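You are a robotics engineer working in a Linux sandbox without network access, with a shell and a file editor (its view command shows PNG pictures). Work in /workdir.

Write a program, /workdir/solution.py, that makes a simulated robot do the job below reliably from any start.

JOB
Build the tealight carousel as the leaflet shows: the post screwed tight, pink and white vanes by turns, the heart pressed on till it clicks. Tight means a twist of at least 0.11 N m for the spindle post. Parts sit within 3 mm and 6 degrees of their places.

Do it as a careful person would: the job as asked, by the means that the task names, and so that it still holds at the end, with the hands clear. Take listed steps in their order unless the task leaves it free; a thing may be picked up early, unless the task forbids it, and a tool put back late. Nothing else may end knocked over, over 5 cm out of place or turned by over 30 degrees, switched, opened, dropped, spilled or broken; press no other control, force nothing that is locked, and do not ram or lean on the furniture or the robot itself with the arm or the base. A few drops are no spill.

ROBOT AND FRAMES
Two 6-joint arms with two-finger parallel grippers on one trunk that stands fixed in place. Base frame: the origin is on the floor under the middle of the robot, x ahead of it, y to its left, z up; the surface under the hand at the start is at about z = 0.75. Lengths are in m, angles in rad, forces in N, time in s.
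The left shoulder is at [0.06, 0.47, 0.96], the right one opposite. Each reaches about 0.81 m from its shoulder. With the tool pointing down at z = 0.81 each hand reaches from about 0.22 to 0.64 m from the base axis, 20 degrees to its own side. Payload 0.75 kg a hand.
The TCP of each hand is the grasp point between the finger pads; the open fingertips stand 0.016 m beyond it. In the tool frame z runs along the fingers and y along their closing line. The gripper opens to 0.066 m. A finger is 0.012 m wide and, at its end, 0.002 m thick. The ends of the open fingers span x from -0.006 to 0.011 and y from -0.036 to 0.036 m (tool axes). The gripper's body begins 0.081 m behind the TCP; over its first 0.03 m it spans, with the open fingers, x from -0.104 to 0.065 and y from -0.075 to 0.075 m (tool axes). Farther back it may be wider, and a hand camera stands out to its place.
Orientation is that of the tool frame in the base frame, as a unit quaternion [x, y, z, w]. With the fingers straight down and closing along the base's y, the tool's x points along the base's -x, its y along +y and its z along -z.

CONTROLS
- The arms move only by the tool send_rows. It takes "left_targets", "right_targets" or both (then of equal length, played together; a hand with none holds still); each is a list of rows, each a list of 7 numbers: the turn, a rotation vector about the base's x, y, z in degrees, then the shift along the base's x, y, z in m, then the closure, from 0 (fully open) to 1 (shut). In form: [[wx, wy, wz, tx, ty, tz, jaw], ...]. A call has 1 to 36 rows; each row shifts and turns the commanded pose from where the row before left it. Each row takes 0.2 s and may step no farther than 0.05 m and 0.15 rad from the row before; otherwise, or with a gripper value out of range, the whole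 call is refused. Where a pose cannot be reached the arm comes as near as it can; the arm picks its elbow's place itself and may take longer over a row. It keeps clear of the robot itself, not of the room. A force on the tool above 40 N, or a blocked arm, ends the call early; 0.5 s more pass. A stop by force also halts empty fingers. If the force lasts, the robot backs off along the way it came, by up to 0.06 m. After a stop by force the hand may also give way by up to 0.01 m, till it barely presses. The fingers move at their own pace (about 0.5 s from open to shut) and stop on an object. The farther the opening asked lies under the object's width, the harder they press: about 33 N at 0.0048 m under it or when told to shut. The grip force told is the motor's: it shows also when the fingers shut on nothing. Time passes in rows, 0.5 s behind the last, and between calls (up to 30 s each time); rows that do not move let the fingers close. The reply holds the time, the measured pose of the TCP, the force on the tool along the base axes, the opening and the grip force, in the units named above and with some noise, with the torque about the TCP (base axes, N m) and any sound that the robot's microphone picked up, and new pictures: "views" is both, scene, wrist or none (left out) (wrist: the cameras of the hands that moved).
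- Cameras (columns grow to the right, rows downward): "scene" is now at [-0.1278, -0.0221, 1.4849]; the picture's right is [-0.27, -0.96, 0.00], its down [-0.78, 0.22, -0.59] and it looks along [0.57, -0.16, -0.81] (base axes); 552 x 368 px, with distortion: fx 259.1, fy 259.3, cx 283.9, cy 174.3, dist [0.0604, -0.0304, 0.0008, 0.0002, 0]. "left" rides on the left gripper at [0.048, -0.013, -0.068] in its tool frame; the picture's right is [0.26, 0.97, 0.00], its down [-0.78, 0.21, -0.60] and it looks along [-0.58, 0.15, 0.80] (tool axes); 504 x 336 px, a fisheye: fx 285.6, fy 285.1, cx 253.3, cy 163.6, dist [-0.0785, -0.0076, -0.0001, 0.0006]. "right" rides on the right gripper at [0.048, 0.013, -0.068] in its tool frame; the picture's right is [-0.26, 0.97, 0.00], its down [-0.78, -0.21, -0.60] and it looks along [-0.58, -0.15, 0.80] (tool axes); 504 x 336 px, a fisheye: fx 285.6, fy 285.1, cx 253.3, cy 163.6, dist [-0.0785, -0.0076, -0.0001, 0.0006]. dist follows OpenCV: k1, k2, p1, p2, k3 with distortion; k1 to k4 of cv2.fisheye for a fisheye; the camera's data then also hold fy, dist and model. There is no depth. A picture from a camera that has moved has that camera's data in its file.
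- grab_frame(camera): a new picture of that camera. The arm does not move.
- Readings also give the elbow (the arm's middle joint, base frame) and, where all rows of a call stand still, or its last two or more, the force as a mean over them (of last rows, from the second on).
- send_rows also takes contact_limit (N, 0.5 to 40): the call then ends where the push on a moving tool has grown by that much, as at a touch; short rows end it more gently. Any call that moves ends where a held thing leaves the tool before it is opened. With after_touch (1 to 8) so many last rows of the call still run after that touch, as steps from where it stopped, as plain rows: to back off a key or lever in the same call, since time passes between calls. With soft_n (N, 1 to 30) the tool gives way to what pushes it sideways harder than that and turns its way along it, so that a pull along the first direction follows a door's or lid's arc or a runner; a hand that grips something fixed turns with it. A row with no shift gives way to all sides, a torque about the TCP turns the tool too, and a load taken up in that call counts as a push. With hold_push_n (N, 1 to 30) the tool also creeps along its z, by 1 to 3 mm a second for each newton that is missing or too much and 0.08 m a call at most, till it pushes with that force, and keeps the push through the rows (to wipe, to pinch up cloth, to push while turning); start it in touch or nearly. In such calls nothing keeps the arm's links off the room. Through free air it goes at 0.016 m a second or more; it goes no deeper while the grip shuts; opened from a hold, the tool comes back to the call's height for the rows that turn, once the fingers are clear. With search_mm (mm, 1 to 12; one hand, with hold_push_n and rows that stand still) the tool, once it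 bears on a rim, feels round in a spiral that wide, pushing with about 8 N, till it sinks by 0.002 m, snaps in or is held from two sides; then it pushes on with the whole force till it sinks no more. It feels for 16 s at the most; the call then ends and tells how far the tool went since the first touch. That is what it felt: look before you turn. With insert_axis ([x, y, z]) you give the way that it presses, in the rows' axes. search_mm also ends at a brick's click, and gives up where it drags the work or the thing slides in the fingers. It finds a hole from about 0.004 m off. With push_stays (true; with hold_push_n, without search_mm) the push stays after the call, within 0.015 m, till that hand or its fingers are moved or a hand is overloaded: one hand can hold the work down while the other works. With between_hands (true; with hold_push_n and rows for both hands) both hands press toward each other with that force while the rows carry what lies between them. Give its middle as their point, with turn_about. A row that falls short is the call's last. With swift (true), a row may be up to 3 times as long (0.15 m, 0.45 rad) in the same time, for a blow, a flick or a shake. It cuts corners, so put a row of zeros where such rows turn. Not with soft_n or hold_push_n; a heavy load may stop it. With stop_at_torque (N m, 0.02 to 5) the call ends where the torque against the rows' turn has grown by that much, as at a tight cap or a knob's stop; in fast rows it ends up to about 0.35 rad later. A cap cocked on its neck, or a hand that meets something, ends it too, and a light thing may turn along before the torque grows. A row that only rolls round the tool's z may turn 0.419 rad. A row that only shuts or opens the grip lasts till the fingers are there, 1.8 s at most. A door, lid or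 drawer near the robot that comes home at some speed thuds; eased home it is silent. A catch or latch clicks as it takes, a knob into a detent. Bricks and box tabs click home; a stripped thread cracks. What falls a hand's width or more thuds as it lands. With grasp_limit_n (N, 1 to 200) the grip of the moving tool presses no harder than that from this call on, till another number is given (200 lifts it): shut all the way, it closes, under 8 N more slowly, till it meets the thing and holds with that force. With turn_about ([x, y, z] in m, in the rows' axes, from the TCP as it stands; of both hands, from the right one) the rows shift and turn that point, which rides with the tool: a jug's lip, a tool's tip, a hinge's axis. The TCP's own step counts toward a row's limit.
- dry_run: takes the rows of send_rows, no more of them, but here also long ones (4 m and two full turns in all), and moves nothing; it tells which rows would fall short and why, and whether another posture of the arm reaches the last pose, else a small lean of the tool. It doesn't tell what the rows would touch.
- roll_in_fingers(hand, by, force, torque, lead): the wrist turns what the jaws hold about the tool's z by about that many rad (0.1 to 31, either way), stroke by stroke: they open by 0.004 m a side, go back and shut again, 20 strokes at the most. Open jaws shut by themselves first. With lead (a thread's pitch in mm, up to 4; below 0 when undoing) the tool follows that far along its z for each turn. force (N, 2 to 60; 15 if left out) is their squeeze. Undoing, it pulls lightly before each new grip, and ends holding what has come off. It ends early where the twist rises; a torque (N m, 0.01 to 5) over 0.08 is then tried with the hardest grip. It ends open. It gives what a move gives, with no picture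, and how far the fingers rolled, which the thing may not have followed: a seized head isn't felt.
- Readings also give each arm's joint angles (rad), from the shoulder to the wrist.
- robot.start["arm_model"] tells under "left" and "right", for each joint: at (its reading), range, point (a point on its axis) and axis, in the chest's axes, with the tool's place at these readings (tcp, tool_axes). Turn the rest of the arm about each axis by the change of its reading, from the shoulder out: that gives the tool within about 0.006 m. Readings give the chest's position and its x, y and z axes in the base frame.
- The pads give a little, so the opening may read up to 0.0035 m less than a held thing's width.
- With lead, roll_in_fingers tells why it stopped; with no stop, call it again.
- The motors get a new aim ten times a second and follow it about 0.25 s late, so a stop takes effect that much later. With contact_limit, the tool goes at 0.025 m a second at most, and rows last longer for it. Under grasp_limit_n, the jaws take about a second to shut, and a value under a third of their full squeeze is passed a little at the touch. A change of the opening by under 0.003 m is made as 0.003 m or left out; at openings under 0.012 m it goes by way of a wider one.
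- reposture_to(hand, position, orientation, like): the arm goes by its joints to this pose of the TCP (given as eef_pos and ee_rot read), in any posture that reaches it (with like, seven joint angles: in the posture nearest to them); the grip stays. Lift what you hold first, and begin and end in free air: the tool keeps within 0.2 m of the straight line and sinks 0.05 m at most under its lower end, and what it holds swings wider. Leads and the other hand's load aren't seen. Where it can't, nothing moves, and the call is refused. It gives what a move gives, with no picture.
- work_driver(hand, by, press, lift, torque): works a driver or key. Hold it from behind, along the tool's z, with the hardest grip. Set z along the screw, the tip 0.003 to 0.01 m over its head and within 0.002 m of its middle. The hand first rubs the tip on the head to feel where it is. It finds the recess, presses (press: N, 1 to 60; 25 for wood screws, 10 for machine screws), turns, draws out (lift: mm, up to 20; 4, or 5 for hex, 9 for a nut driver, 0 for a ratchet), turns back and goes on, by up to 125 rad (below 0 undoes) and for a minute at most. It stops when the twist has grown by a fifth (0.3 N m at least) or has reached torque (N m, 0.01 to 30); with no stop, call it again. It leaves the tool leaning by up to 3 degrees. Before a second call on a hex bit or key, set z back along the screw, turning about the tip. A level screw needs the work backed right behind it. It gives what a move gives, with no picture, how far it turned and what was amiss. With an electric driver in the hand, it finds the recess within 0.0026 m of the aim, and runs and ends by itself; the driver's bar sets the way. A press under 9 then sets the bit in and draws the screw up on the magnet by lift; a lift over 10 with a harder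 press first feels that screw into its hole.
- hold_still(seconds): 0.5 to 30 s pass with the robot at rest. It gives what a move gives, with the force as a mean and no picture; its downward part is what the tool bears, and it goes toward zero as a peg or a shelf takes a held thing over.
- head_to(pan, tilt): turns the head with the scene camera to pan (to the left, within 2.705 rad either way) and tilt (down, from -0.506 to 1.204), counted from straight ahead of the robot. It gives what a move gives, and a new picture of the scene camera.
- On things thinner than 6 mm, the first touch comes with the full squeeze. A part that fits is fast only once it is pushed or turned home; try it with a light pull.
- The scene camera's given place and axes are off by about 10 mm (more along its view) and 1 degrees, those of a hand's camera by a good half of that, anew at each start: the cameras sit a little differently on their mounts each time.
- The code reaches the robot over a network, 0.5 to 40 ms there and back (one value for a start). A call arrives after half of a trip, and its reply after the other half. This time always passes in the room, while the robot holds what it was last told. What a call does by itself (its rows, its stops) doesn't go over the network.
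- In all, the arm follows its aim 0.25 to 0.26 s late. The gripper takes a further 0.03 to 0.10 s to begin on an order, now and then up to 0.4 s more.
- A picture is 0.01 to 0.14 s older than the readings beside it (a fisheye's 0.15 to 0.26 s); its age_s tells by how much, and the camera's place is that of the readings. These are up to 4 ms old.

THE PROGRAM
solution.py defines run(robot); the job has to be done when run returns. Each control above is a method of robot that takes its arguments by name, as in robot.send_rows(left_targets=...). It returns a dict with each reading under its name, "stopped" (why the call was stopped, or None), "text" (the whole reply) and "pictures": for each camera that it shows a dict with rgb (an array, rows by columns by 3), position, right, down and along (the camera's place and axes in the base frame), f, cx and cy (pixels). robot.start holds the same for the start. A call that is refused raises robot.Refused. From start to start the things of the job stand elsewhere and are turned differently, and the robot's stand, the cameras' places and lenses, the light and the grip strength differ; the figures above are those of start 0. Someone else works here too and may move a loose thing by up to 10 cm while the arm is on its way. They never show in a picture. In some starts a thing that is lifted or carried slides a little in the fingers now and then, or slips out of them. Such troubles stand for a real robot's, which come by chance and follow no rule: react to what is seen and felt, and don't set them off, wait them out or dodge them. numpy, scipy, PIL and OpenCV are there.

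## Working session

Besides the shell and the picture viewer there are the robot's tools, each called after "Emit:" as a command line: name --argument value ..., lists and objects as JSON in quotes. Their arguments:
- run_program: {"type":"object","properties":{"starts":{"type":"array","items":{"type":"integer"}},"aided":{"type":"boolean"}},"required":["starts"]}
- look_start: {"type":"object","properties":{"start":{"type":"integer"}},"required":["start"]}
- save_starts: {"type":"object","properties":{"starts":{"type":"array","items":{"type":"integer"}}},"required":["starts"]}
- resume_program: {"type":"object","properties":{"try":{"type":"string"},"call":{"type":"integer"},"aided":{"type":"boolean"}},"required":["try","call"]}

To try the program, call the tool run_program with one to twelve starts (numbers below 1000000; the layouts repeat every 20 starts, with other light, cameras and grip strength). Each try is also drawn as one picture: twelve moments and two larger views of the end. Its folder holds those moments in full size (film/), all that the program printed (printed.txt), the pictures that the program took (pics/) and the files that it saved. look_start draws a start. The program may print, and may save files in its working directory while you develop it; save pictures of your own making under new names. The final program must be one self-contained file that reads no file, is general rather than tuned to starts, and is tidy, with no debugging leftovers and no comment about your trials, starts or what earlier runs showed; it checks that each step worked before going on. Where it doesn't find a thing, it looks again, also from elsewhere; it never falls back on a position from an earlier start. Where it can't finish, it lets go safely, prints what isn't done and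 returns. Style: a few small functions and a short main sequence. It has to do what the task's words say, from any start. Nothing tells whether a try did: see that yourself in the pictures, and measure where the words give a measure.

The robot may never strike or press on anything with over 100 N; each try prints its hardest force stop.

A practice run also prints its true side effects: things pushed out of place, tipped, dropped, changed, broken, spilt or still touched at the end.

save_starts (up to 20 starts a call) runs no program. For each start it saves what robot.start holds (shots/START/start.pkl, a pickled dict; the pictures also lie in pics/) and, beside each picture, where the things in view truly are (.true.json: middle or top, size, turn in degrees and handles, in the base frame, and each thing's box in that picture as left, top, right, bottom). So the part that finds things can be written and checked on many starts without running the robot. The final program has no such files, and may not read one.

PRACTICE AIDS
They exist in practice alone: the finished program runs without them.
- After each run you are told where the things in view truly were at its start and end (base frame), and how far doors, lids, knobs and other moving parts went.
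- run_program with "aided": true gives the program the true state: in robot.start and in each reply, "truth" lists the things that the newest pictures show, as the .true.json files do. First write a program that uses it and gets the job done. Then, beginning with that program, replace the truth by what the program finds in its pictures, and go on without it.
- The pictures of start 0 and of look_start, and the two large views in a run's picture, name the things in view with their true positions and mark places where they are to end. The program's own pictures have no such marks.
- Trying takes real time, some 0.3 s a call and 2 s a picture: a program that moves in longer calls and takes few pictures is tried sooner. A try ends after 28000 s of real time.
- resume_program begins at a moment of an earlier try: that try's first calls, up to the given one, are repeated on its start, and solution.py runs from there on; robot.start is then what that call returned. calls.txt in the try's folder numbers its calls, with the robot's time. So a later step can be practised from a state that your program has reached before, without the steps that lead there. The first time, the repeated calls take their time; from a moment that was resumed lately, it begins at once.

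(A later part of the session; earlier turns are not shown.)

```bash
cd /workdir && wc -l src/*.py dev/*.py && ls runs | tail -5
```

```text
    90 src/a_geometry.py
   154 src/b_shapes.py
   153 src/c_vision.py
   266 src/d_arm.py
   140 src/e_parts.py
   135 src/f_cell.py
    85 src/g_plan.py
   232 src/h_skills.py
   191 src/i_steps.py
   103 src/j_main.py
    67 dev/ba.py
    28 dev/base0.py
    53 dev/base1.py
    18 dev/lib.py
    27 dev/models.py
    12 dev/mont.py
    22 dev/plot.py
    24 dev/replay.py
    14 dev/t1.py
    19 dev/t10.py
    34 dev/t11.py
    10 dev/t12.py
     5 dev/t13.py
    21 dev/t2.py
     5 dev/t20.py
    26 dev/t21.py
     9 dev/t22.py
    12 dev/t23.py
    12 dev/t24.py
     9 dev/t25.py
    25 dev/t26.py
    34 dev/t27.py
    15 dev/t28.py
    19 dev/t29.py
    21 dev/t3.py
    34 dev/t30.py
    20 dev/t31.py
    12 dev/t32.py
    17 dev/t33.py
    20 dev/t34.py
    11 dev/t35.py
     8 dev/t36.py
    11 dev/t37.py
    28 dev/t38.py
    17 dev/t39.py
    22 dev/t4.py
    20 dev/t5.py
    31 dev/t6.py
    16 dev/t7.py
     7 dev/t8.py
    16 dev/t9.py
   163 dev/v0.py
    63 dev/wrap.py
    59 dev/x1.py
  2665 total
029_start46
029_start47
030_start0
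031_start3
032_start3
```

```bash
cd /workdir && cat src/a_geometry.py src/b_shapes.py
```

```text
import copy
import itertools
from collections import Counter, namedtuple
from functools import cached_property, lru_cache, partial

import cv2
import numpy as np
from scipy.spatial import ConvexHull
from scipy.spatial.transform import Rotation

MM = 0.001
UP = np.array([0.0, 0.0, 1.0])
RANDOM = np.random.default_rng(1)


class Trouble(Exception):
    """A step did not come off as planned."""


# ---------------------------------------------------------------- poses (4 x 4 matrices, angles in degrees)

def pose(position=(0, 0, 0), rotation=None):
    matrix = np.eye(4)
    matrix[:3, 3] = position
    if rotation is not None:
        matrix[:3, :3] = rotation
    return matrix


def shift(x=0.0, y=0.0, z=0.0):
    return pose((x, y, z))


def turn(axis, degrees):
    i, j = {"x": (1, 2), "y": (2, 0), "z": (0, 1)}[axis]
    c, s = np.cos(np.radians(degrees)), np.sin(np.radians(degrees))
    matrix = np.eye(4)
    matrix[i, i], matrix[i, j], matrix[j, i], matrix[j, j] = c, -s, s, c
    return matrix


def inverse(a):
    return pose(-a[:3, :3].T @ a[:3, 3], a[:3, :3].T)


def place(a, points):
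    """Points moved by a pose, or by each of many poses."""
    return np.asarray(points) @ a[..., :3, :3].swapaxes(-1, -2) + (a[:3, 3] if a.ndim == 2 else a[:, None, :3, 3])


def nudged(a, step):
    """The pose shifted by step[:3] and turned about its own origin by the rotation vector step[3:]."""
    return pose(a[:3, 3] + step[:3], cv2.Rodrigues(np.array(step[3:], float))[0] @ a[:3, :3])


def search(score, guess, doubt, rounds=7, count=200):
    """The pose with the highest score, found by drawing poses ever closer round the best ones so far."""
    mean = np.zeros(6)
    for _ in range(rounds):
        steps, poses = RANDOM.multivariate_normal(mean, doubt, count), np.tile(guess, (count, 1, 1))
        poses[:, :3, :3] = Rotation.from_rotvec(steps[:, 3:]).as_matrix() @ guess[:3, :3]
        poses[:, :3, 3] += steps[:, :3]
        best = steps[np.argsort(-score(poses))[:count // 8]]
        mean, doubt = best.mean(0), 0.8 * np.cov(best.T) + 0.2 * doubt
    return nudged(guess, mean)


def difference(a, b):
    """The step that nudges b into a."""
    return np.r_[a[:3, 3] - b[:3, 3], Rotation.from_matrix(a[:3, :3] @ b[:3, :3].T).as_rotvec()]


def unit(v):
    return v / np.maximum(np.linalg.norm(v, axis=-1, keepdims=True), 1e-12)


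def heading(v):
    return np.degrees(np.arctan2(v[1], v[0]))


def angle(u, v):
    return np.degrees(np.arccos(np.clip(unit(u) @ unit(v), -1, 1)))


def wrap(degrees, period=360.0):
    return (degrees + period / 2) % period - period / 2


def ramp(x, low, high):
    return np.clip((x - low) / (high - low), 0, 1)


# ---------------------------------------------------------------- shapes (outlines in mm, results in m)

def circle(radius, sides=32, phase=0.0):
    a = np.radians(phase) + np.arange(sides) * 2 * np.pi / sides
    return radius * np.c_[np.cos(a), np.sin(a)]


def box(x0, x1, y0, y1):
    return np.array([[x0, y0], [x1, y0], [x1, y1], [x0, y1]], float)


class Piece:
    """A convex body between two outlines, with points along its edges.

    A "solid" hides what is behind it, a "wall" does not, a "bore" is a wall seen from within
    and a "mark" is the rim of a hole in a top face. Edges without a colour are not looked for.
    """

    def __init__(self, outline, low, high, colour=None, at=np.eye(4), kind="solid", spacing=1.5, top=None):
        order = -1 if kind in ("bore", "mark") else 1
        lower, upper = (np.c_[ring, np.full(len(ring), z)][::order] for ring, z in ((outline, low), (outline if top is None else top, high)))
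        sides = unit(np.cross(np.roll(upper, -1, 0) - lower, upper - np.roll(lower, -1, 0)))
        rows = []
        for i, side in enumerate(sides):
            edges = [(upper[i], upper[i + 1 - len(sides)], UP, side)]
            if kind != "mark":
                edges += [(lower[i], lower[i + 1 - len(sides)], -UP, side), (lower[i], upper[i], sides[i - 1], side)]
            for start, end, first, second in edges:
                count = max(1, round(np.linalg.norm(end - start) / spacing))
                rows += [(start + (end - start) * (k + 0.5) / count, unit(end - start), first, second) for k in range(count)]
        rows = np.array(rows)
        self.points = place(at, rows[:, 0] * MM)
        self.tangent, self.first, self.second = (rows[:, k] @ at[:3, :3].T for k in (1, 2, 3))
        self.corners = place(at, np.r_[lower, upper] * MM)
        self.normals = np.r_[sides, [UP, -UP]] @ at[:3, :3].T
        self.extent = (self.normals @ self.corners.T).max(1)
        self.middle = self.corners.mean(0)
        self.radius = np.linalg.norm(self.corners - self.middle, axis=1).max()
        self.colour, self.kind = colour, kind

    def crossed(self, points, eye, margin):
        """Which of the lines from the points to the eye pass through the body."""
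        aside = np.sum((self.middle - eye) ** 2) - (unit(points - eye) @ (self.middle - eye)) ** 2
        near = np.flatnonzero((aside < (self.radius + 2 * abs(margin)) ** 2) & (self.distance(eye) > 12 * MM))
        depth = self.extent + margin - points[near] @ self.normals.T
        rate = (eye - points[near]) @ self.normals.T
        t = depth / np.where(np.abs(rate) < 1e-9, 1e-9, rate)
        hit = np.zeros(len(points), bool)
        hit[near] = np.where(rate < 0, t, 0).max(1) < np.where(rate < 0, 1, t).min(1)
        return hit

    def skin(self, area=25 * MM ** 2):
        """The colour, points spread evenly over the surface, and their normals scaled to the area that each stands for."""
        hull = ConvexHull(self.corners)
        a, b, c = self.corners[hull.simplices].swapaxes(0, 1)
        count = int(hull.area / area) + 1
        faces = np.searchsorted(np.cumsum(np.linalg.norm(np.cross(b - a, c - a), axis=1) / 2), (np.arange(count) + 0.5) * hull.area / count)
        u, v = (np.arange(count)[:, None] * step % 1 for step in (0.75488, 0.56984))
        u, v = np.where(u + v > 1, 1 - u, u), np.where(u + v > 1, 1 - v, v)
        return self.colour, a[faces] + u * (b - a)[faces] + v * (c - a)[faces], hull.equations[faces, :3] * hull.area / count

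    def distance(self, points):
        return (points @ self.normals.T - self.extent).max(-1)


class Shape:
    def __init__(self, *pieces):
        self.pieces = pieces
        self.bodies = [piece for piece in pieces if piece.kind in ("solid", "wall")]
        self.solids = [piece for piece in pieces if piece.kind == "solid"]
        for name in ("points", "tangent", "first", "second", "corners"):
            setattr(self, name, np.concatenate([getattr(piece, name) for piece in pieces]))
        self.colour = np.concatenate([[piece.colour or ""] * len(piece.points) for piece in pieces])
        self.marks = np.concatenate([[piece.kind == "mark"] * len(piece.points) for piece in pieces])
        self.middle = (self.corners.min(0) + self.corners.max(0)) / 2
        self.radius = np.linalg.norm(self.corners - self.middle, axis=1).max()

    @cached_property
    def skin(self):
        return [piece.skin() for piece in self.solids if piece.colour not in (None, "any")]

    def outline(self, eye):
        """The edge points that stand out against something of another colour."""
        first, second = (np.einsum("ij,ij->i", normal, eye - self.points) > 0 for normal in (self.first, self.second))
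        seen = np.flatnonzero(np.where(self.marks, first, first != second) & (self.colour != ""))
        for solid in self.solids:
            alike = (self.colour[seen] == solid.colour) & ~self.marks[seen]
            seen = seen[~solid.crossed(self.points[seen] + (self.points[seen] - eye) * alike[:, None], eye, -0.05 * MM)]
        return seen

    def hides(self, points, eye, margin):
        return np.any([solid.crossed(points, eye, margin) for solid in self.solids], 0)


def clearance(a, a_pose, b, b_pose, enough):
    """The gap between two shapes, up to enough; below zero where they overlap."""
    to_b = inverse(b_pose) @ a_pose
    if np.linalg.norm(place(to_b, a.middle) - b.middle) > a.radius + b.radius + enough:
        return enough
    middles, radii = place(to_b, [p.middle for p in a.bodies]), np.array([p.radius for p in a.bodies])
    for other in b.bodies:
        for k in np.flatnonzero(other.distance(middles) - radii < enough):
            own = a.bodies[k]
            enough = min(enough, other.distance(place(to_b, own.points)).min(), own.distance(place(inverse(to_b), other.points)).min())
    return enough


def vane_shape(colour):
    half = np.array([(26, 4), (40.3, 17), (68, 20.8), (76, 12)])
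    return Shape(Piece(box(-3.5, 3.5, -3.5, 3.5), -13, 0, "beige"), Piece(box(-4.2, 27.7, -4.8, 4.8), 0, 12.6, colour),
                 Piece(np.r_[half * [1, -1], half[::-1]], -0.9, 0.9, colour, shift(z=6.4 * MM) @ turn("x", 28)))


@lru_cache(None)
def hand_shape(gap_mm):
    """The gripper in its tool frame. Only the fingers' edges are looked for."""
    pieces = [Piece(box(-30, 28, -75, 75), -110, -72, spacing=6), Piece(box(-40, 38, -36, 36), -140, -76, spacing=6),
              Piece(box(36, 63, -26, 26), -102, -70, spacing=6), Piece(box(-111, -40, -23, 23), -145, -95, spacing=6),
              Piece(box(-32, 30, -36, 36), -230, -140, spacing=10)]
    for sign in (1, -1):
        def section(x0, x1, y0, y1):
            return box(x0, x1, *sorted((sign * (gap_mm / 2 + y0), sign * (gap_mm / 2 + y1))))

        pieces += [Piece(section(-21.3, 19.3, 5.3, 25.7), -40, 14.9, "dark", top=section(-1.55, 8.3, -0.15, 1.75)),
                   Piece(section(-29, 33, 6, 32), -66, -39, spacing=4, top=section(-22, 24, 5, 29))]
    return Shape(*pieces)


RINGS = [turn("z", 45 + 90 * k) @ shift(54 * MM, 0, 16 * MM) for k in range(4)]
BLOCKS = [shift(-70 * MM, y * MM) for y in (-294, -232, -170, 170, 232, 294)]
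SOCKETS = [turn("z", 60 * k) @ shift(21 * MM, 0, 18 * MM) for k in range(6)]
STANDS = [Piece(box(-w, w, -w, w), 0, 20, "beige", at, kind) for at in BLOCKS for w, kind in ((12.3, "solid"), (3.75, "mark"))]
BOARD = Shape(Piece(box(-190, 150, -380, 380), -0.02, 0, "teal", kind="wall", spacing=8), *STANDS)
PLINTH = Shape(Piece(circle(84, 64), 0, 15, "grey", spacing=4), Piece(circle(83, 64), 15, 16, "grey", spacing=4),
               Piece(circle(11), 16, 20.3, "gold"), Piece(circle(4, 16), 20.3, 32.3, "gold"),
               *[Piece(circle(r), 0, 6.4, "gold", at, kind) for at in RINGS for r, kind in ((22.6, "wall"), (20, "bore"))])
KIT = Shape(*BOARD.pieces, *PLINTH.pieces)
TEALIGHT = Shape(Piece(circle(18.9, 48), 0, 15.9, spacing=4), Piece(circle(18.7, 48), 15.9, 16, "wax", spacing=2.5), Piece(circle(0.8, 4), 16, 23))
WAX = Shape(Piece(circle(18.0, 64), 15.15, 15.25, "rosy"))
POST = Shape(Piece(circle(11.8), 0, 15.3, "gold"), Piece(circle(6.7), 15.3, 76.7, "gold"), Piece(circle(12.1), 76.7, 95.4, "gold"),
             Piece(circle(2.8, 16), 95.4, 137, "any"))
HUB = Shape(Piece(circle(33, 6, 30), 0, 18, "brown"), Piece(circle(3.5, 16), 0, 18, "brown", kind="mark"),
            *[Piece(box(-3.82, 3.82, -3.82, 3.82), -18, 0, "brown", at, "mark") for at in SOCKETS])
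HEART = Shape(Piece(circle(7.9, 24), 0, 18, "gold"),
              *[Piece(outline, -6.2, 6.2, "red", turn("x", 90)) for outline in (
                  circle(7.3, 24) + [7.6, 35.1], circle(7.3, 24) + [-7.6, 35.1], [(0, 18.3), (12.3, 29.1), (0, 35.1), (-12.3, 29.1)])])
CAROUSEL = Shape(Piece(circle(14, 8), 20, 160, spacing=6), Piece(circle(100, 20), 128, 157, spacing=8))
FOREARM_SHAPE = Shape(Piece(circle(34, 6), 0, 310, spacing=20))
VANES = {colour: vane_shape(colour) for colour in ("pink", "white")}
ROOM = Shape(Piece(box(-190, 150, -380, 380), -30, -2, spacing=100), Piece(box(-400, 500, -600, 600), -200, -11, spacing=200),
             Piece(box(235, 400, -280, 280), -9, 275, spacing=30))
FIXTURES = Shape(*ROOM.pieces, *STANDS)
```

```bash
cd /workdir && cat src/c_vision.py
```

```text
# ---------------------------------------------------------------- pictures

def colour_maps(rgb):
    """How much each pixel looks like each material."""
    r, g, b = cv2.split(cv2.GaussianBlur(rgb, (0, 0), 0.7))
    total = r + g + b + 30
    red, yellow, light = (r - g) / total, (g - b) / total, (r + g + b) / 3
    neutral = 1 - ramp(np.hypot(red, yellow), 0.04, 0.08)
    return dict(
        pink=ramp(red, 0.04, 0.12) * ramp(-yellow, -0.01, 0.02),
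        red=ramp(red, 0.17, 0.27) * ramp(-yellow, -0.03, 0.0),
        wax=ramp(light, 110, 150) * ramp(-yellow, -0.03, -0.005) * ramp(-red, -0.14, -0.1) * ramp(red, -0.05, -0.02),
        rosy=ramp(red + 0.08 * ramp(light, 205, 250), 0.005, 0.06) * ramp(-red, -0.19, -0.15) * ramp(-yellow, -0.04, -0.02) * ramp(light, 80, 120),
        gold=ramp(yellow, 0.06, 0.14),
        beige=ramp(yellow, 0.02, 0.06) * ramp(red, -0.04, 0.0),
        brown=ramp(0.85 * red - yellow, -0.003, 0.012) * ramp(yellow, 0.0, 0.03) * ramp(-light, -200, -160),
        white=neutral * ramp(light, 60, 110),
        grey=ramp(red, -0.09, -0.05),
        teal=ramp(-red, 0.04, 0.09),
        dark=neutral * ramp(-light, -130, -90),
        any=np.ones_like(r))


def sample(image, pixels):
    pixels = pixels.astype(np.float32)
    return cv2.remap(image, pixels[..., 0], pixels[..., 1], cv2.INTER_LINEAR, borderMode=cv2.BORDER_REPLICATE)


class View:
    """A picture, the pose of its camera and the things (shape, pose) that may stand in the way."""

    def __init__(self, picture, at, screens=()):
        self.rgb = picture["rgb"].astype(np.float32)
        self.maps = colour_maps(self.rgb)
        self.focal = np.array([picture["f"], picture["fy"]])
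        self.centre = np.array([picture["cx"], picture["cy"]])
        self.lens, self.fisheye = picture["dist"], picture["model"] == "fisheye"
        self.pose, self.screens = at, list(screens)

    def pixels(self, local):
        """Where points given in the camera's frame appear."""
        off = np.maximum(np.hypot(local[..., 0], local[..., 1]), 1e-9)
        theta = np.minimum(np.arctan2(off, local[..., 2]), 1.5 if self.fisheye else 1.0)
        r, terms = (theta, self.lens[:4]) if self.fisheye else (np.tan(theta), self.lens[:2])
        return self.centre + self.focal * local[..., :2] * (r * np.polyval(np.r_[terms[::-1], 1], r * r) / off)[..., None]

    def project(self, points):
        return self.pixels(place(inverse(self.pose), points))

    def inside(self, pixels):
        framed = np.all((pixels > 3) & (pixels < np.array(self.rgb.shape[1::-1]) - 4), -1)
        return framed & (np.linalg.norm((pixels - self.centre) / self.focal, axis=-1) < 0.97)

    def evidence(self, colour, points):
        """From 1 where the picture has that colour at the points to -1 where it has another; 0 where it cannot tell."""
        pixels = self.project(points)
        return (2 * sample(self.maps[colour], pixels) - 1) * (1 - sample(self.maps["dark"], pixels)) * self.inside(pixels)

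    def shows(self, points, screens=()):
        seen = self.inside(self.project(points))
        for shape, at in [*self.screens, *screens]:
            back = inverse(at)
            seen[seen] = ~shape.hides(place(back, points[seen]), place(back, self.pose[:3, 3]), 0.7 * MM)
        return seen


def find_edges(view, shape, at, seen, reach):
    """Looks across the expected edges for the real ones: their pixels, normals (shorter at close range) and weights."""
    local = inverse(view.pose) @ at
    points, marks = shape.points[seen], shape.marks[seen, None]
    pixels = view.pixels(place(local, points))
    along = view.pixels(place(local, points + 1e-4 * shape.tangent[seen])) - pixels
    outward = view.pixels(place(local, points + 1e-4 * (shape.first[seen] * ~marks + shape.second[seen]))) - pixels
    normal = unit(along[:, ::-1] * [1, -1])
    normal *= np.sign(np.einsum("ij,ij->i", normal, outward) + 1e-12)[:, None]
    offsets = np.arange(-reach - 3, reach + 4)
    lines = pixels[:, None] + offsets[:, None] * normal[:, None]
    rgb, member = sample(view.rgb, lines), np.zeros(lines.shape[:2], np.float32)
    for colour in set(shape.colour[seen]):
        rows = shape.colour[seen] == colour
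        member[rows] = sample(view.maps[colour], lines[rows])
        if colour == "rosy":
            rgb[rows] = 60 * member[rows, :, None]

    def moved(values, by):
        return values[:, 3 + by:4 + by + 2 * reach]

    step = moved(rgb, -1) - moved(rgb, 1) + 0.5 * (moved(rgb, -2) - moved(rgb, 2))
    contrast = np.linalg.norm(step, axis=2)
    peak = (contrast >= np.roll(contrast, 1, 1)) & (contrast >= np.roll(contrast, -1, 1))
    within, without = np.maximum(moved(member, -2), moved(member, -3)), np.minimum(moved(member, 2), moved(member, 3))
    score = within * np.where(marks, step.sum(2) > 0, 1 - 0.85 * without) * np.minimum(contrast, 150) * peak
    best = np.argmax(score * np.exp(-0.5 * (offsets[3:-3] / (0.8 * reach)) ** 2), 1)
    rows = np.arange(len(seen))
    window = rgb[rows[:, None], best[:, None] + np.arange(1, 6)]
    slope = np.maximum(np.einsum("ijk,ik->ij", window[:, :-1] - window[:, 1:], unit(step[rows, best])), 0) ** 1.5
    offset = best - reach + slope @ [-1.5, -0.5, 0.5, 1.5] / (slope.sum(1) + 1e-6)
    closeness = np.maximum(0.14 / np.linalg.norm(place(local, points), axis=1), 1)
    return pixels + offset[:, None] * normal, normal / closeness[:, None], ramp(score[rows, best], 12, 50)


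Fit = namedtuple("Fit", "pose doubt support count")


def fit(views, shape, guess, doubt, reaches=(8, 5, 3, 2), screens=()):
    """Lays the shape's edges on those in the pictures. doubt is the covariance of the guess."""
    at, stiffness = guess, np.linalg.inv(doubt)
    for reach in reaches:
        found = []
        for view in views:
            seen = shape.outline((inverse(at) @ view.pose)[:3, 3])
            seen = seen[view.shows(place(at, shape.points[seen]), screens)]
            if len(seen) > 3:
                found.append((view, shape.points[seen], *find_edges(view, shape, at, seen, reach)))
        if not found:
            return Fit(guess, doubt, 0.0, 0)

        def misses(trial):
            return np.concatenate([np.einsum("ij,ij->i", v.project(place(trial, p)) - pixels, n) for v, p, pixels, n, _ in found])

        weight = np.concatenate([f[4] for f in found])
        share = np.concatenate([np.full(len(f[4]), 1 / (0.5 + f[4].sum() / 150)) for f in found])
        miss = misses(at)
        slopes = np.array([misses(nudged(at, 1e-5 * axis)) - miss for axis in np.eye(6)]).T / 1e-5
        for scale in np.maximum(0.5, reach / np.array([2, 4, 8, 16])):
            trust = weight * share / (1 + (miss / scale) ** 2) / max(1, scale) ** 2
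            information = slopes.T @ (slopes * trust[:, None]) + stiffness
            at = nudged(at, -np.linalg.solve(information, slopes.T @ (trust * miss) + stiffness @ difference(at, guess)))
            miss = misses(at)
    return Fit(at, np.linalg.inv(information), np.mean(weight * (np.abs(miss) < 1.2)), len(miss))


def coverage(views, shape, poses):
    """How many pixels of its own colours the shape covers in each of the poses, less those of other colours."""
    total = np.zeros(len(poses))
    for colour, spots, areas in shape.skin:
        points, facing = place(poses, spots), areas @ poses[:, :3, :3].swapaxes(1, 2)
        for view in views:
            sight = view.pose[:3, 3] - points
            size = np.maximum(np.einsum("ijk,ijk->ij", facing, sight), 0) / np.einsum("ijk,ijk->ij", sight, sight) ** 1.5
            total += (view.evidence(colour, points) * size).sum(1) * view.focal.prod()
    return total


def spread(mm, degrees):
    """The covariance of a pose that is known to about so many mm and degrees."""
    return np.diag(np.r_[np.broadcast_to(mm, 3) * MM, np.radians(np.broadcast_to(degrees, 3))] ** 2)


def camera_of(picture):
    return pose(picture["position"], Rotation.from_matrix(np.c_[picture["right"], picture["down"], picture["along"]]).as_matrix())
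```

```bash
cd /workdir && cat src/d_arm.py
```

```text
# ---------------------------------------------------------------- the arms

SHOULDERS = {"left": np.array([0.06, 0.47, 0.96]), "right": np.array([0.06, -0.47, 0.96])}
UPPER_ARM, FOREARM, HAND = 0.30594, 0.3, 0.1997
SOFTNESS = np.array([0.24, 0.24, 0.24, 1.05, 0.82, 1.05])  # degrees for each N m
WANDER = np.array([0.1, 0.22, 0.36, 0.19, 0.25, 0.19])  # degrees by which the motors' aims stray anew in every long move
OPEN = 0.066
TIP = np.array([3.4, 0.0, 14.9]) * MM


def aim(azimuth, tilt, roll=0.0):
    """A tool that points down, swung by tilt towards azimuth."""
    return turn("z", azimuth) @ turn("y", 180 - tilt) @ turn("z", roll)


def forward(side, q):
    return (pose(SHOULDERS[side]) @ turn("z", q[0]) @ turn("y", q[1]) @ shift(z=UPPER_ARM) @ turn("y", q[2]) @ shift(z=FOREARM)
            @ turn("z", q[3]) @ turn("y", q[4]) @ turn("z", q[5]) @ shift(z=HAND))


def joints(side, tool):
    """The joint angles for a tool pose, or for each of many."""
    x, y, z = np.moveaxis(tool[..., :3, 3] - HAND * tool[..., :3, 2] - SHOULDERS[side], -1, 0)
    elbow = np.arccos(np.clip((x * x + y * y + z * z - UPPER_ARM ** 2 - FOREARM ** 2) / (2 * UPPER_ARM * FOREARM), -1, 1))
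    waist = np.arctan2(y, x)
    lean = np.arctan2(np.hypot(x, y), z) - np.arctan2(FOREARM * np.sin(elbow), UPPER_ARM + FOREARM * np.cos(elbow))
    cw, sw, cp, sp = (f(a)[..., None] for a in (waist, lean + elbow) for f in (np.cos, np.sin))
    ahead, aside, up = cw * tool[..., 0, :3] + sw * tool[..., 1, :3], cw * tool[..., 1, :3] - sw * tool[..., 0, :3], tool[..., 2, :3]
    across, along = cp * ahead - sp * up, sp * ahead + cp * up
    wrist = np.arctan2(aside[..., 2], across[..., 2]), np.arccos(np.clip(along[..., 2], -1, 1)), np.arctan2(along[..., 1], -along[..., 0])
    return np.degrees(np.stack([waist, lean, elbow, *wrist], -1))


def weight_on(q):
    """Roughly the torque (N m) with which the arm's own weight turns each joint."""
    s = np.sin(np.radians([q[1], q[1] + q[2], q[3], q[4]]))
    c = np.cos(np.radians([q[1], q[1] + q[2], q[3], q[4]]))
    elbow = 2.47 * s[1] + 0.53 * (s[1] * c[3] + c[1] * c[2] * s[3])
    return np.array([0, 4.07 * s[0] + elbow, elbow, -0.53 * s[1] * s[2] * s[3], 0.53 * (s[1] * c[2] * c[3] + c[1] * s[3]), 0])


class Calibration:
    """Where a tool and its camera truly are on the board, given the readings. Learned from every picture.

    The state holds the errors of the shoulder's place, the joints' zeros and their sag, of the camera's mount,
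    and what is left over in the present posture.
    """

    LEFT_OVER = np.diag(spread(0.3, 0.06))

    def __init__(self, side, board, mount):
        self.side, self.root, self.mount = side, inverse(board) @ pose(SHOULDERS[side]), mount
        self.state, self.pictures = np.zeros(30), 0
        self.doubt = np.diag(np.r_[np.diag(spread((20, 20, 4), (0.4, 0.4, 2))), np.square([0.1, 1.5, 1.5, 3, 3, 4]),
                                   np.square([0.01, 0.15, 0.22, 0.75, 0.75, 0.01]), np.diag(spread(7, 0.9)), self.LEFT_OVER])

    def tool(self, q, state=None):
        x = self.state if state is None else state
        arm = pose(-SHOULDERS[self.side]) @ forward(self.side, q + x[6:12] + x[12:18] * weight_on(q))
        return nudged(nudged(self.root, x[:6]) @ arm, x[24:])

    def lens(self, state=None):
        return nudged(self.mount, (self.state if state is None else state)[18:24])

    def rough_joints(self, tools):
        return joints(self.side, pose(SHOULDERS[self.side]) @ inverse(nudged(self.root, self.state[:6])) @ tools) - self.state[6:12]

    def joints(self, tool):
        q = self.rough_joints(nudged(tool, -self.state[24:]))
        return q - self.state[12:18] * weight_on(q - self.state[12:18] * weight_on(q))

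    def forget(self, degrees):
        kept = np.r_[np.ones(24), np.full(6, np.exp(-degrees / 40))]
        self.state, self.doubt = self.state * kept, self.doubt * np.outer(kept, kept)
        self.doubt[24:, 24:] += np.diag(self.LEFT_OVER) * (1 - kept[-1] ** 2)

    def expected(self, camera):
        """How the state moves what a camera at camera(state) sees, and the covariance of that."""
        at = camera(self.state)
        slopes = np.array([difference(at @ inverse(camera(self.state + 1e-5 * axis)), np.eye(4)) for axis in np.eye(30)]).T / 1e-5
        return slopes, slopes @ self.doubt @ slopes.T

    def learn(self, view, shape, camera, reaches, at=np.eye(4)):
        """Corrects the state by a known shape; camera(state) is the camera's pose in that shape's frame."""
        view.pose = camera(self.state)
        slopes, expected = self.expected(camera)
        found = fit([view], shape, at, expected, reaches)
        if found.support > 0.3 and found.count > 40:
            gain = self.doubt @ slopes.T @ np.linalg.inv(expected)
            self.state = self.state + gain @ difference(found.pose, np.eye(4))
            self.doubt = self.doubt - gain @ (expected - found.doubt) @ gain.T
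        view.pose = camera(self.state)
        return found


def sag(q):
    """How far (degrees) the arm's weight pulls each joint off its command."""
    return weight_on(q) * SOFTNESS


def best_shift(cost):
    """The shift of up to about 2 cm with the least cost, found on ever finer grids."""
    best = np.zeros(3)
    for size in (2.5 * MM, 0.8 * MM, 0.2 * MM, 0.05 * MM):
        trials = best + size * np.mgrid[-6:7, -6:7, -6:7].reshape(3, -1).T
        best = trials[np.argmin(cost(trials))]
    return best


class Arm:
    """One arm. A joint follows its command only once that has crossed the joint's play, so each move leads by that much."""

    def __init__(self, robot, side, board):
        self.robot, self.side, self.jaw = robot, side, 0.0
        self.read(robot.start)
        self.command = forward(side, self.q - sag(self.q))
        self.widths = np.array([0.32, 0.8, 0.6, 0.28, 0.16, 0.36])
        self.stray, self.unsure = np.zeros(6), np.array([np.diag([0.5, 0.2 * width, 0]) ** 2 for width in self.widths])
        self.calibration = Calibration(side, board, inverse(self.reading) @ camera_of(robot.start["pictures"][side]))
        self.shoulder = self.calibration.root[:3, 3]

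    def read(self, reply):
        self.reply, self.gap = reply, reply[self.side + "_finger_gap"]
        mirror = 1 if self.side == "right" else -1
        counts = np.degrees(np.delete(reply[self.side + "_joint angles"], 2)) * [mirror, 1, 1, mirror, 1, mirror] + [0, 11.24, -11.15, 0, 0, 0]
        self.reading = pose(reply[self.side + "_eef_pos"], forward(self.side, counts)[:3, :3])
        self.q = joints(self.side, self.reading)

    @property
    def pose(self):
        return self.calibration.tool(self.q)

    @property
    def eye(self):
        return (self.pose @ self.calibration.lens())[:3, 3]

    @property
    def shape(self):
        return hand_shape(round(self.gap / MM))

    def limbs(self, tool, gap):
        """The hand and the forearm at a tool pose."""
        q = self.calibration.rough_joints(tool) + self.calibration.state[6:12]
        elbow = nudged(self.calibration.root, self.calibration.state[:6]) @ turn("z", q[0]) @ turn("y", q[1]) @ shift(z=UPPER_ARM) @ turn("y", q[2])
        return [(hand_shape(round(gap / MM)), tool), (FOREARM_SHAPE, elbow)]

    def play(self, q):
        return self.widths * [1, 0.2 + weight_on(q)[1] / 6, 1, 1, 1, 1]

    def efforts(self):
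        """The torque of each motor beyond what carries the arm."""
        slopes = np.array([difference(forward(self.side, self.q + axis / 100), self.reading) for axis in np.eye(6)]) * 100
        return -np.degrees(slopes @ np.r_[self.reply[self.side + "_ft_force"], self.reply[self.side + "_wrist_torque"]])

    def send(self, commands, **options):
        """Plays commanded poses as rows."""
        start, rows = self.q, []
        for command in commands:
            step = difference(command, self.command)
            count = int(max(np.linalg.norm(step[:3]) / 0.048, np.linalg.norm(step[3:]) / 0.145)) + 1
            rows += [[*np.degrees(step[3:] / count).round(6).tolist(), *(step[:3] / count).tolist(), self.jaw]] * count
            self.command = command
        for k in range(0, len(rows), 36):
            self.read(self.robot.send_rows(**{self.side + "_targets": rows[k:k + 36]}, **options))
            if self.reply["stopped"] or "hold_push_n" in options:
                self.command, self.stray = forward(self.side, self.q - sag(self.q) + SOFTNESS * self.efforts()), np.zeros(6)
                self.unsure[:, 0, 0] += 0.3
                break
        moved = np.linalg.norm(self.q - start)
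        self.unsure[:, 0, 0] += min(moved, 60) / 1200
        self.calibration.forget(moved)
        if self.reply["stopped"] and "hold_push_n" not in options:
            raise Trouble("the %s arm was %s" % (self.side, self.reply["stopped"]))

    def correct(self, ways, misses):
        """Joints that were pushed show where the command truly stands, how wide their play is and how their aim has strayed."""
        slopes = np.c_[np.abs(ways), -ways, np.abs(ways)]
        spreads = np.einsum("jab,jb->ja", self.unsure, slopes)
        gains = spreads / ((slopes * spreads).sum(1) + 0.05 ** 2)[:, None]
        self.unsure -= gains[:, :, None] * spreads[:, None]
        self.command = forward(self.side, joints(self.side, self.command) + (gains[:, 0] + gains[:, 2]) * misses)
        self.widths, self.stray = np.maximum(self.widths + gains[:, 1] * misses, 0.1), self.stray + gains[:, 2] * misses

    def swing(self, path, free=True, rest=True):
        """Runs through joint angles and rests in the middle of the play. Only a free move teaches the arm its play."""
        self.command, self.stray = forward(self.side, joints(self.side, self.command) - self.stray), np.zeros(6)
        self.unsure[:, 2], self.unsure[:, :, 2], self.unsure[:, 2, 2] = 0, 0, WANDER ** 2
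        last, commands = self.q, []
        for goal in path:
            stride = difference(forward(self.side, goal), forward(self.side, last))
            count = int(max(np.linalg.norm(stride[:3]) / 0.035, np.linalg.norm(stride[3:]) / 0.12, np.abs(goal - last).max() / 12)) + 1
            ways = np.sign(goal - last) * (np.abs(goal - last) > 0.12)
            commands += [q - sag(q) + ways * self.play(q) for q in np.linspace(last, goal, count + 1)[1:]]
            last = goal
        commands += ([commands[-1]] * 2 + [last - sag(last)]) * rest
        self.send([forward(self.side, q) for q in commands])
        if free:
            self.correct(ways, self.q - last)

    def line(self, goal, free=True, pace=0.008):
        """Takes the tool along a straight line."""
        start = self.pose
        step = difference(goal, start)
        count = int(max(np.linalg.norm(step[:3]) / pace, np.linalg.norm(step[3:]) / 0.06)) + 1
        self.swing([self.calibration.joints(nudged(start, step * k / count)) for k in range(1, count + 1)], free)

    def slide(self, offset, point=TIP, free=True, pace=0.003):
        """Shifts a point of the tool by a few mm. The command does not turn, which keeps the motors' aim steadier."""
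        q, command, commands, play = self.q, self.command, [], self.play(self.q)
        start = place(self.calibration.tool(q), point)
        count = int(np.linalg.norm(offset) / pace) + 1
        for k in range(1, count + 1):
            here = place(self.calibration.tool(q), point)
            lever = self.lever(q, point)
            slack = joints(self.side, command) + sag(q) - q
            rates = np.array([joints(self.side, pose(MM * axis) @ command) + sag(q) - q - slack for axis in np.eye(3)]) / MM

            def moves(shifts):
                pull = slack + shifts @ rates
                return pull - np.clip(pull, -play, play)

            def tension(shifts):
                return (((slack + shifts @ rates) / play) ** 4).sum(-1)

            wanted = start + np.multiply(offset, k / count) - here
            step = best_shift(lambda s: ((moves(s) @ lever - wanted) ** 2).sum(-1) / MM ** 2 + 0.02 * (moves(s) ** 2).sum(-1) + 1e-4 * tension(s))
            command, moved = pose(step) @ command, moves(step)
            q, slack = q + moved, slack + step @ rates - moved
            commands.append(command)
        ways, before = np.sign(moved) * (np.abs(moved) > 0.005), self.q
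        self.send(commands + [command] * 2 + [pose(best_shift(tension)) @ command])
        self.unsure[:, 2, 2] += (0.4 * WANDER) ** 2
        if free:
            self.correct(np.where(np.abs(self.q - q) > 0.12, np.sign(self.q - before), ways), self.q - q)

    def trim(self, goal, point, within, tries=6):
        """Brings a point of the tool to within so many mm (level, upright) of where the goal pose has it."""
        for _ in range(tries):
            miss = place(goal, point) - place(self.pose, point)
            note("      trim", miss * 1000, np.array(self.reply[self.side + "_ft_force"]))  # dev
            if np.hypot(*miss[:2]) < within[0] * MM and abs(miss[2]) < within[1] * MM:
                return True
            self.slide(miss, point) if np.linalg.norm(miss) < 5 * MM else self.line(goal)
        return False

    def lever(self, q, point):
        """How far each joint moves a point of the tool for each degree."""
        here = place(self.calibration.tool(q), point)
        return np.array([place(self.calibration.tool(q + axis / 100), point) - here for axis in np.eye(6)]) * 100

    def press(self, q, point, newtons):
        """Presses straight down with a point of the tool, by leading each joint as far as its share of the load bends it."""
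        torques = np.degrees(self.lever(q, point) @ -UP) * newtons
        self.send([forward(self.side, q - sag(q) + SOFTNESS * torques + np.tanh(3 * torques) * self.play(q))] * 3)

    def feel(self, point):
        """Bears down on a rim and feels round for the hole."""
        self.press(self.q, point, 2)
        self.send([self.command] * 3, hold_push_n=3, insert_axis=[0, 0, -1], search_mm=3)
        note("    feel", said(self)[:2], np.array(self.reply[self.side + "_ft_force"]))  # dev

    def grip(self, gap, force=200):
        self.jaw = float(np.clip(1 - gap / OPEN, 0, 1))
        self.send([self.command], grasp_limit_n=force)
```

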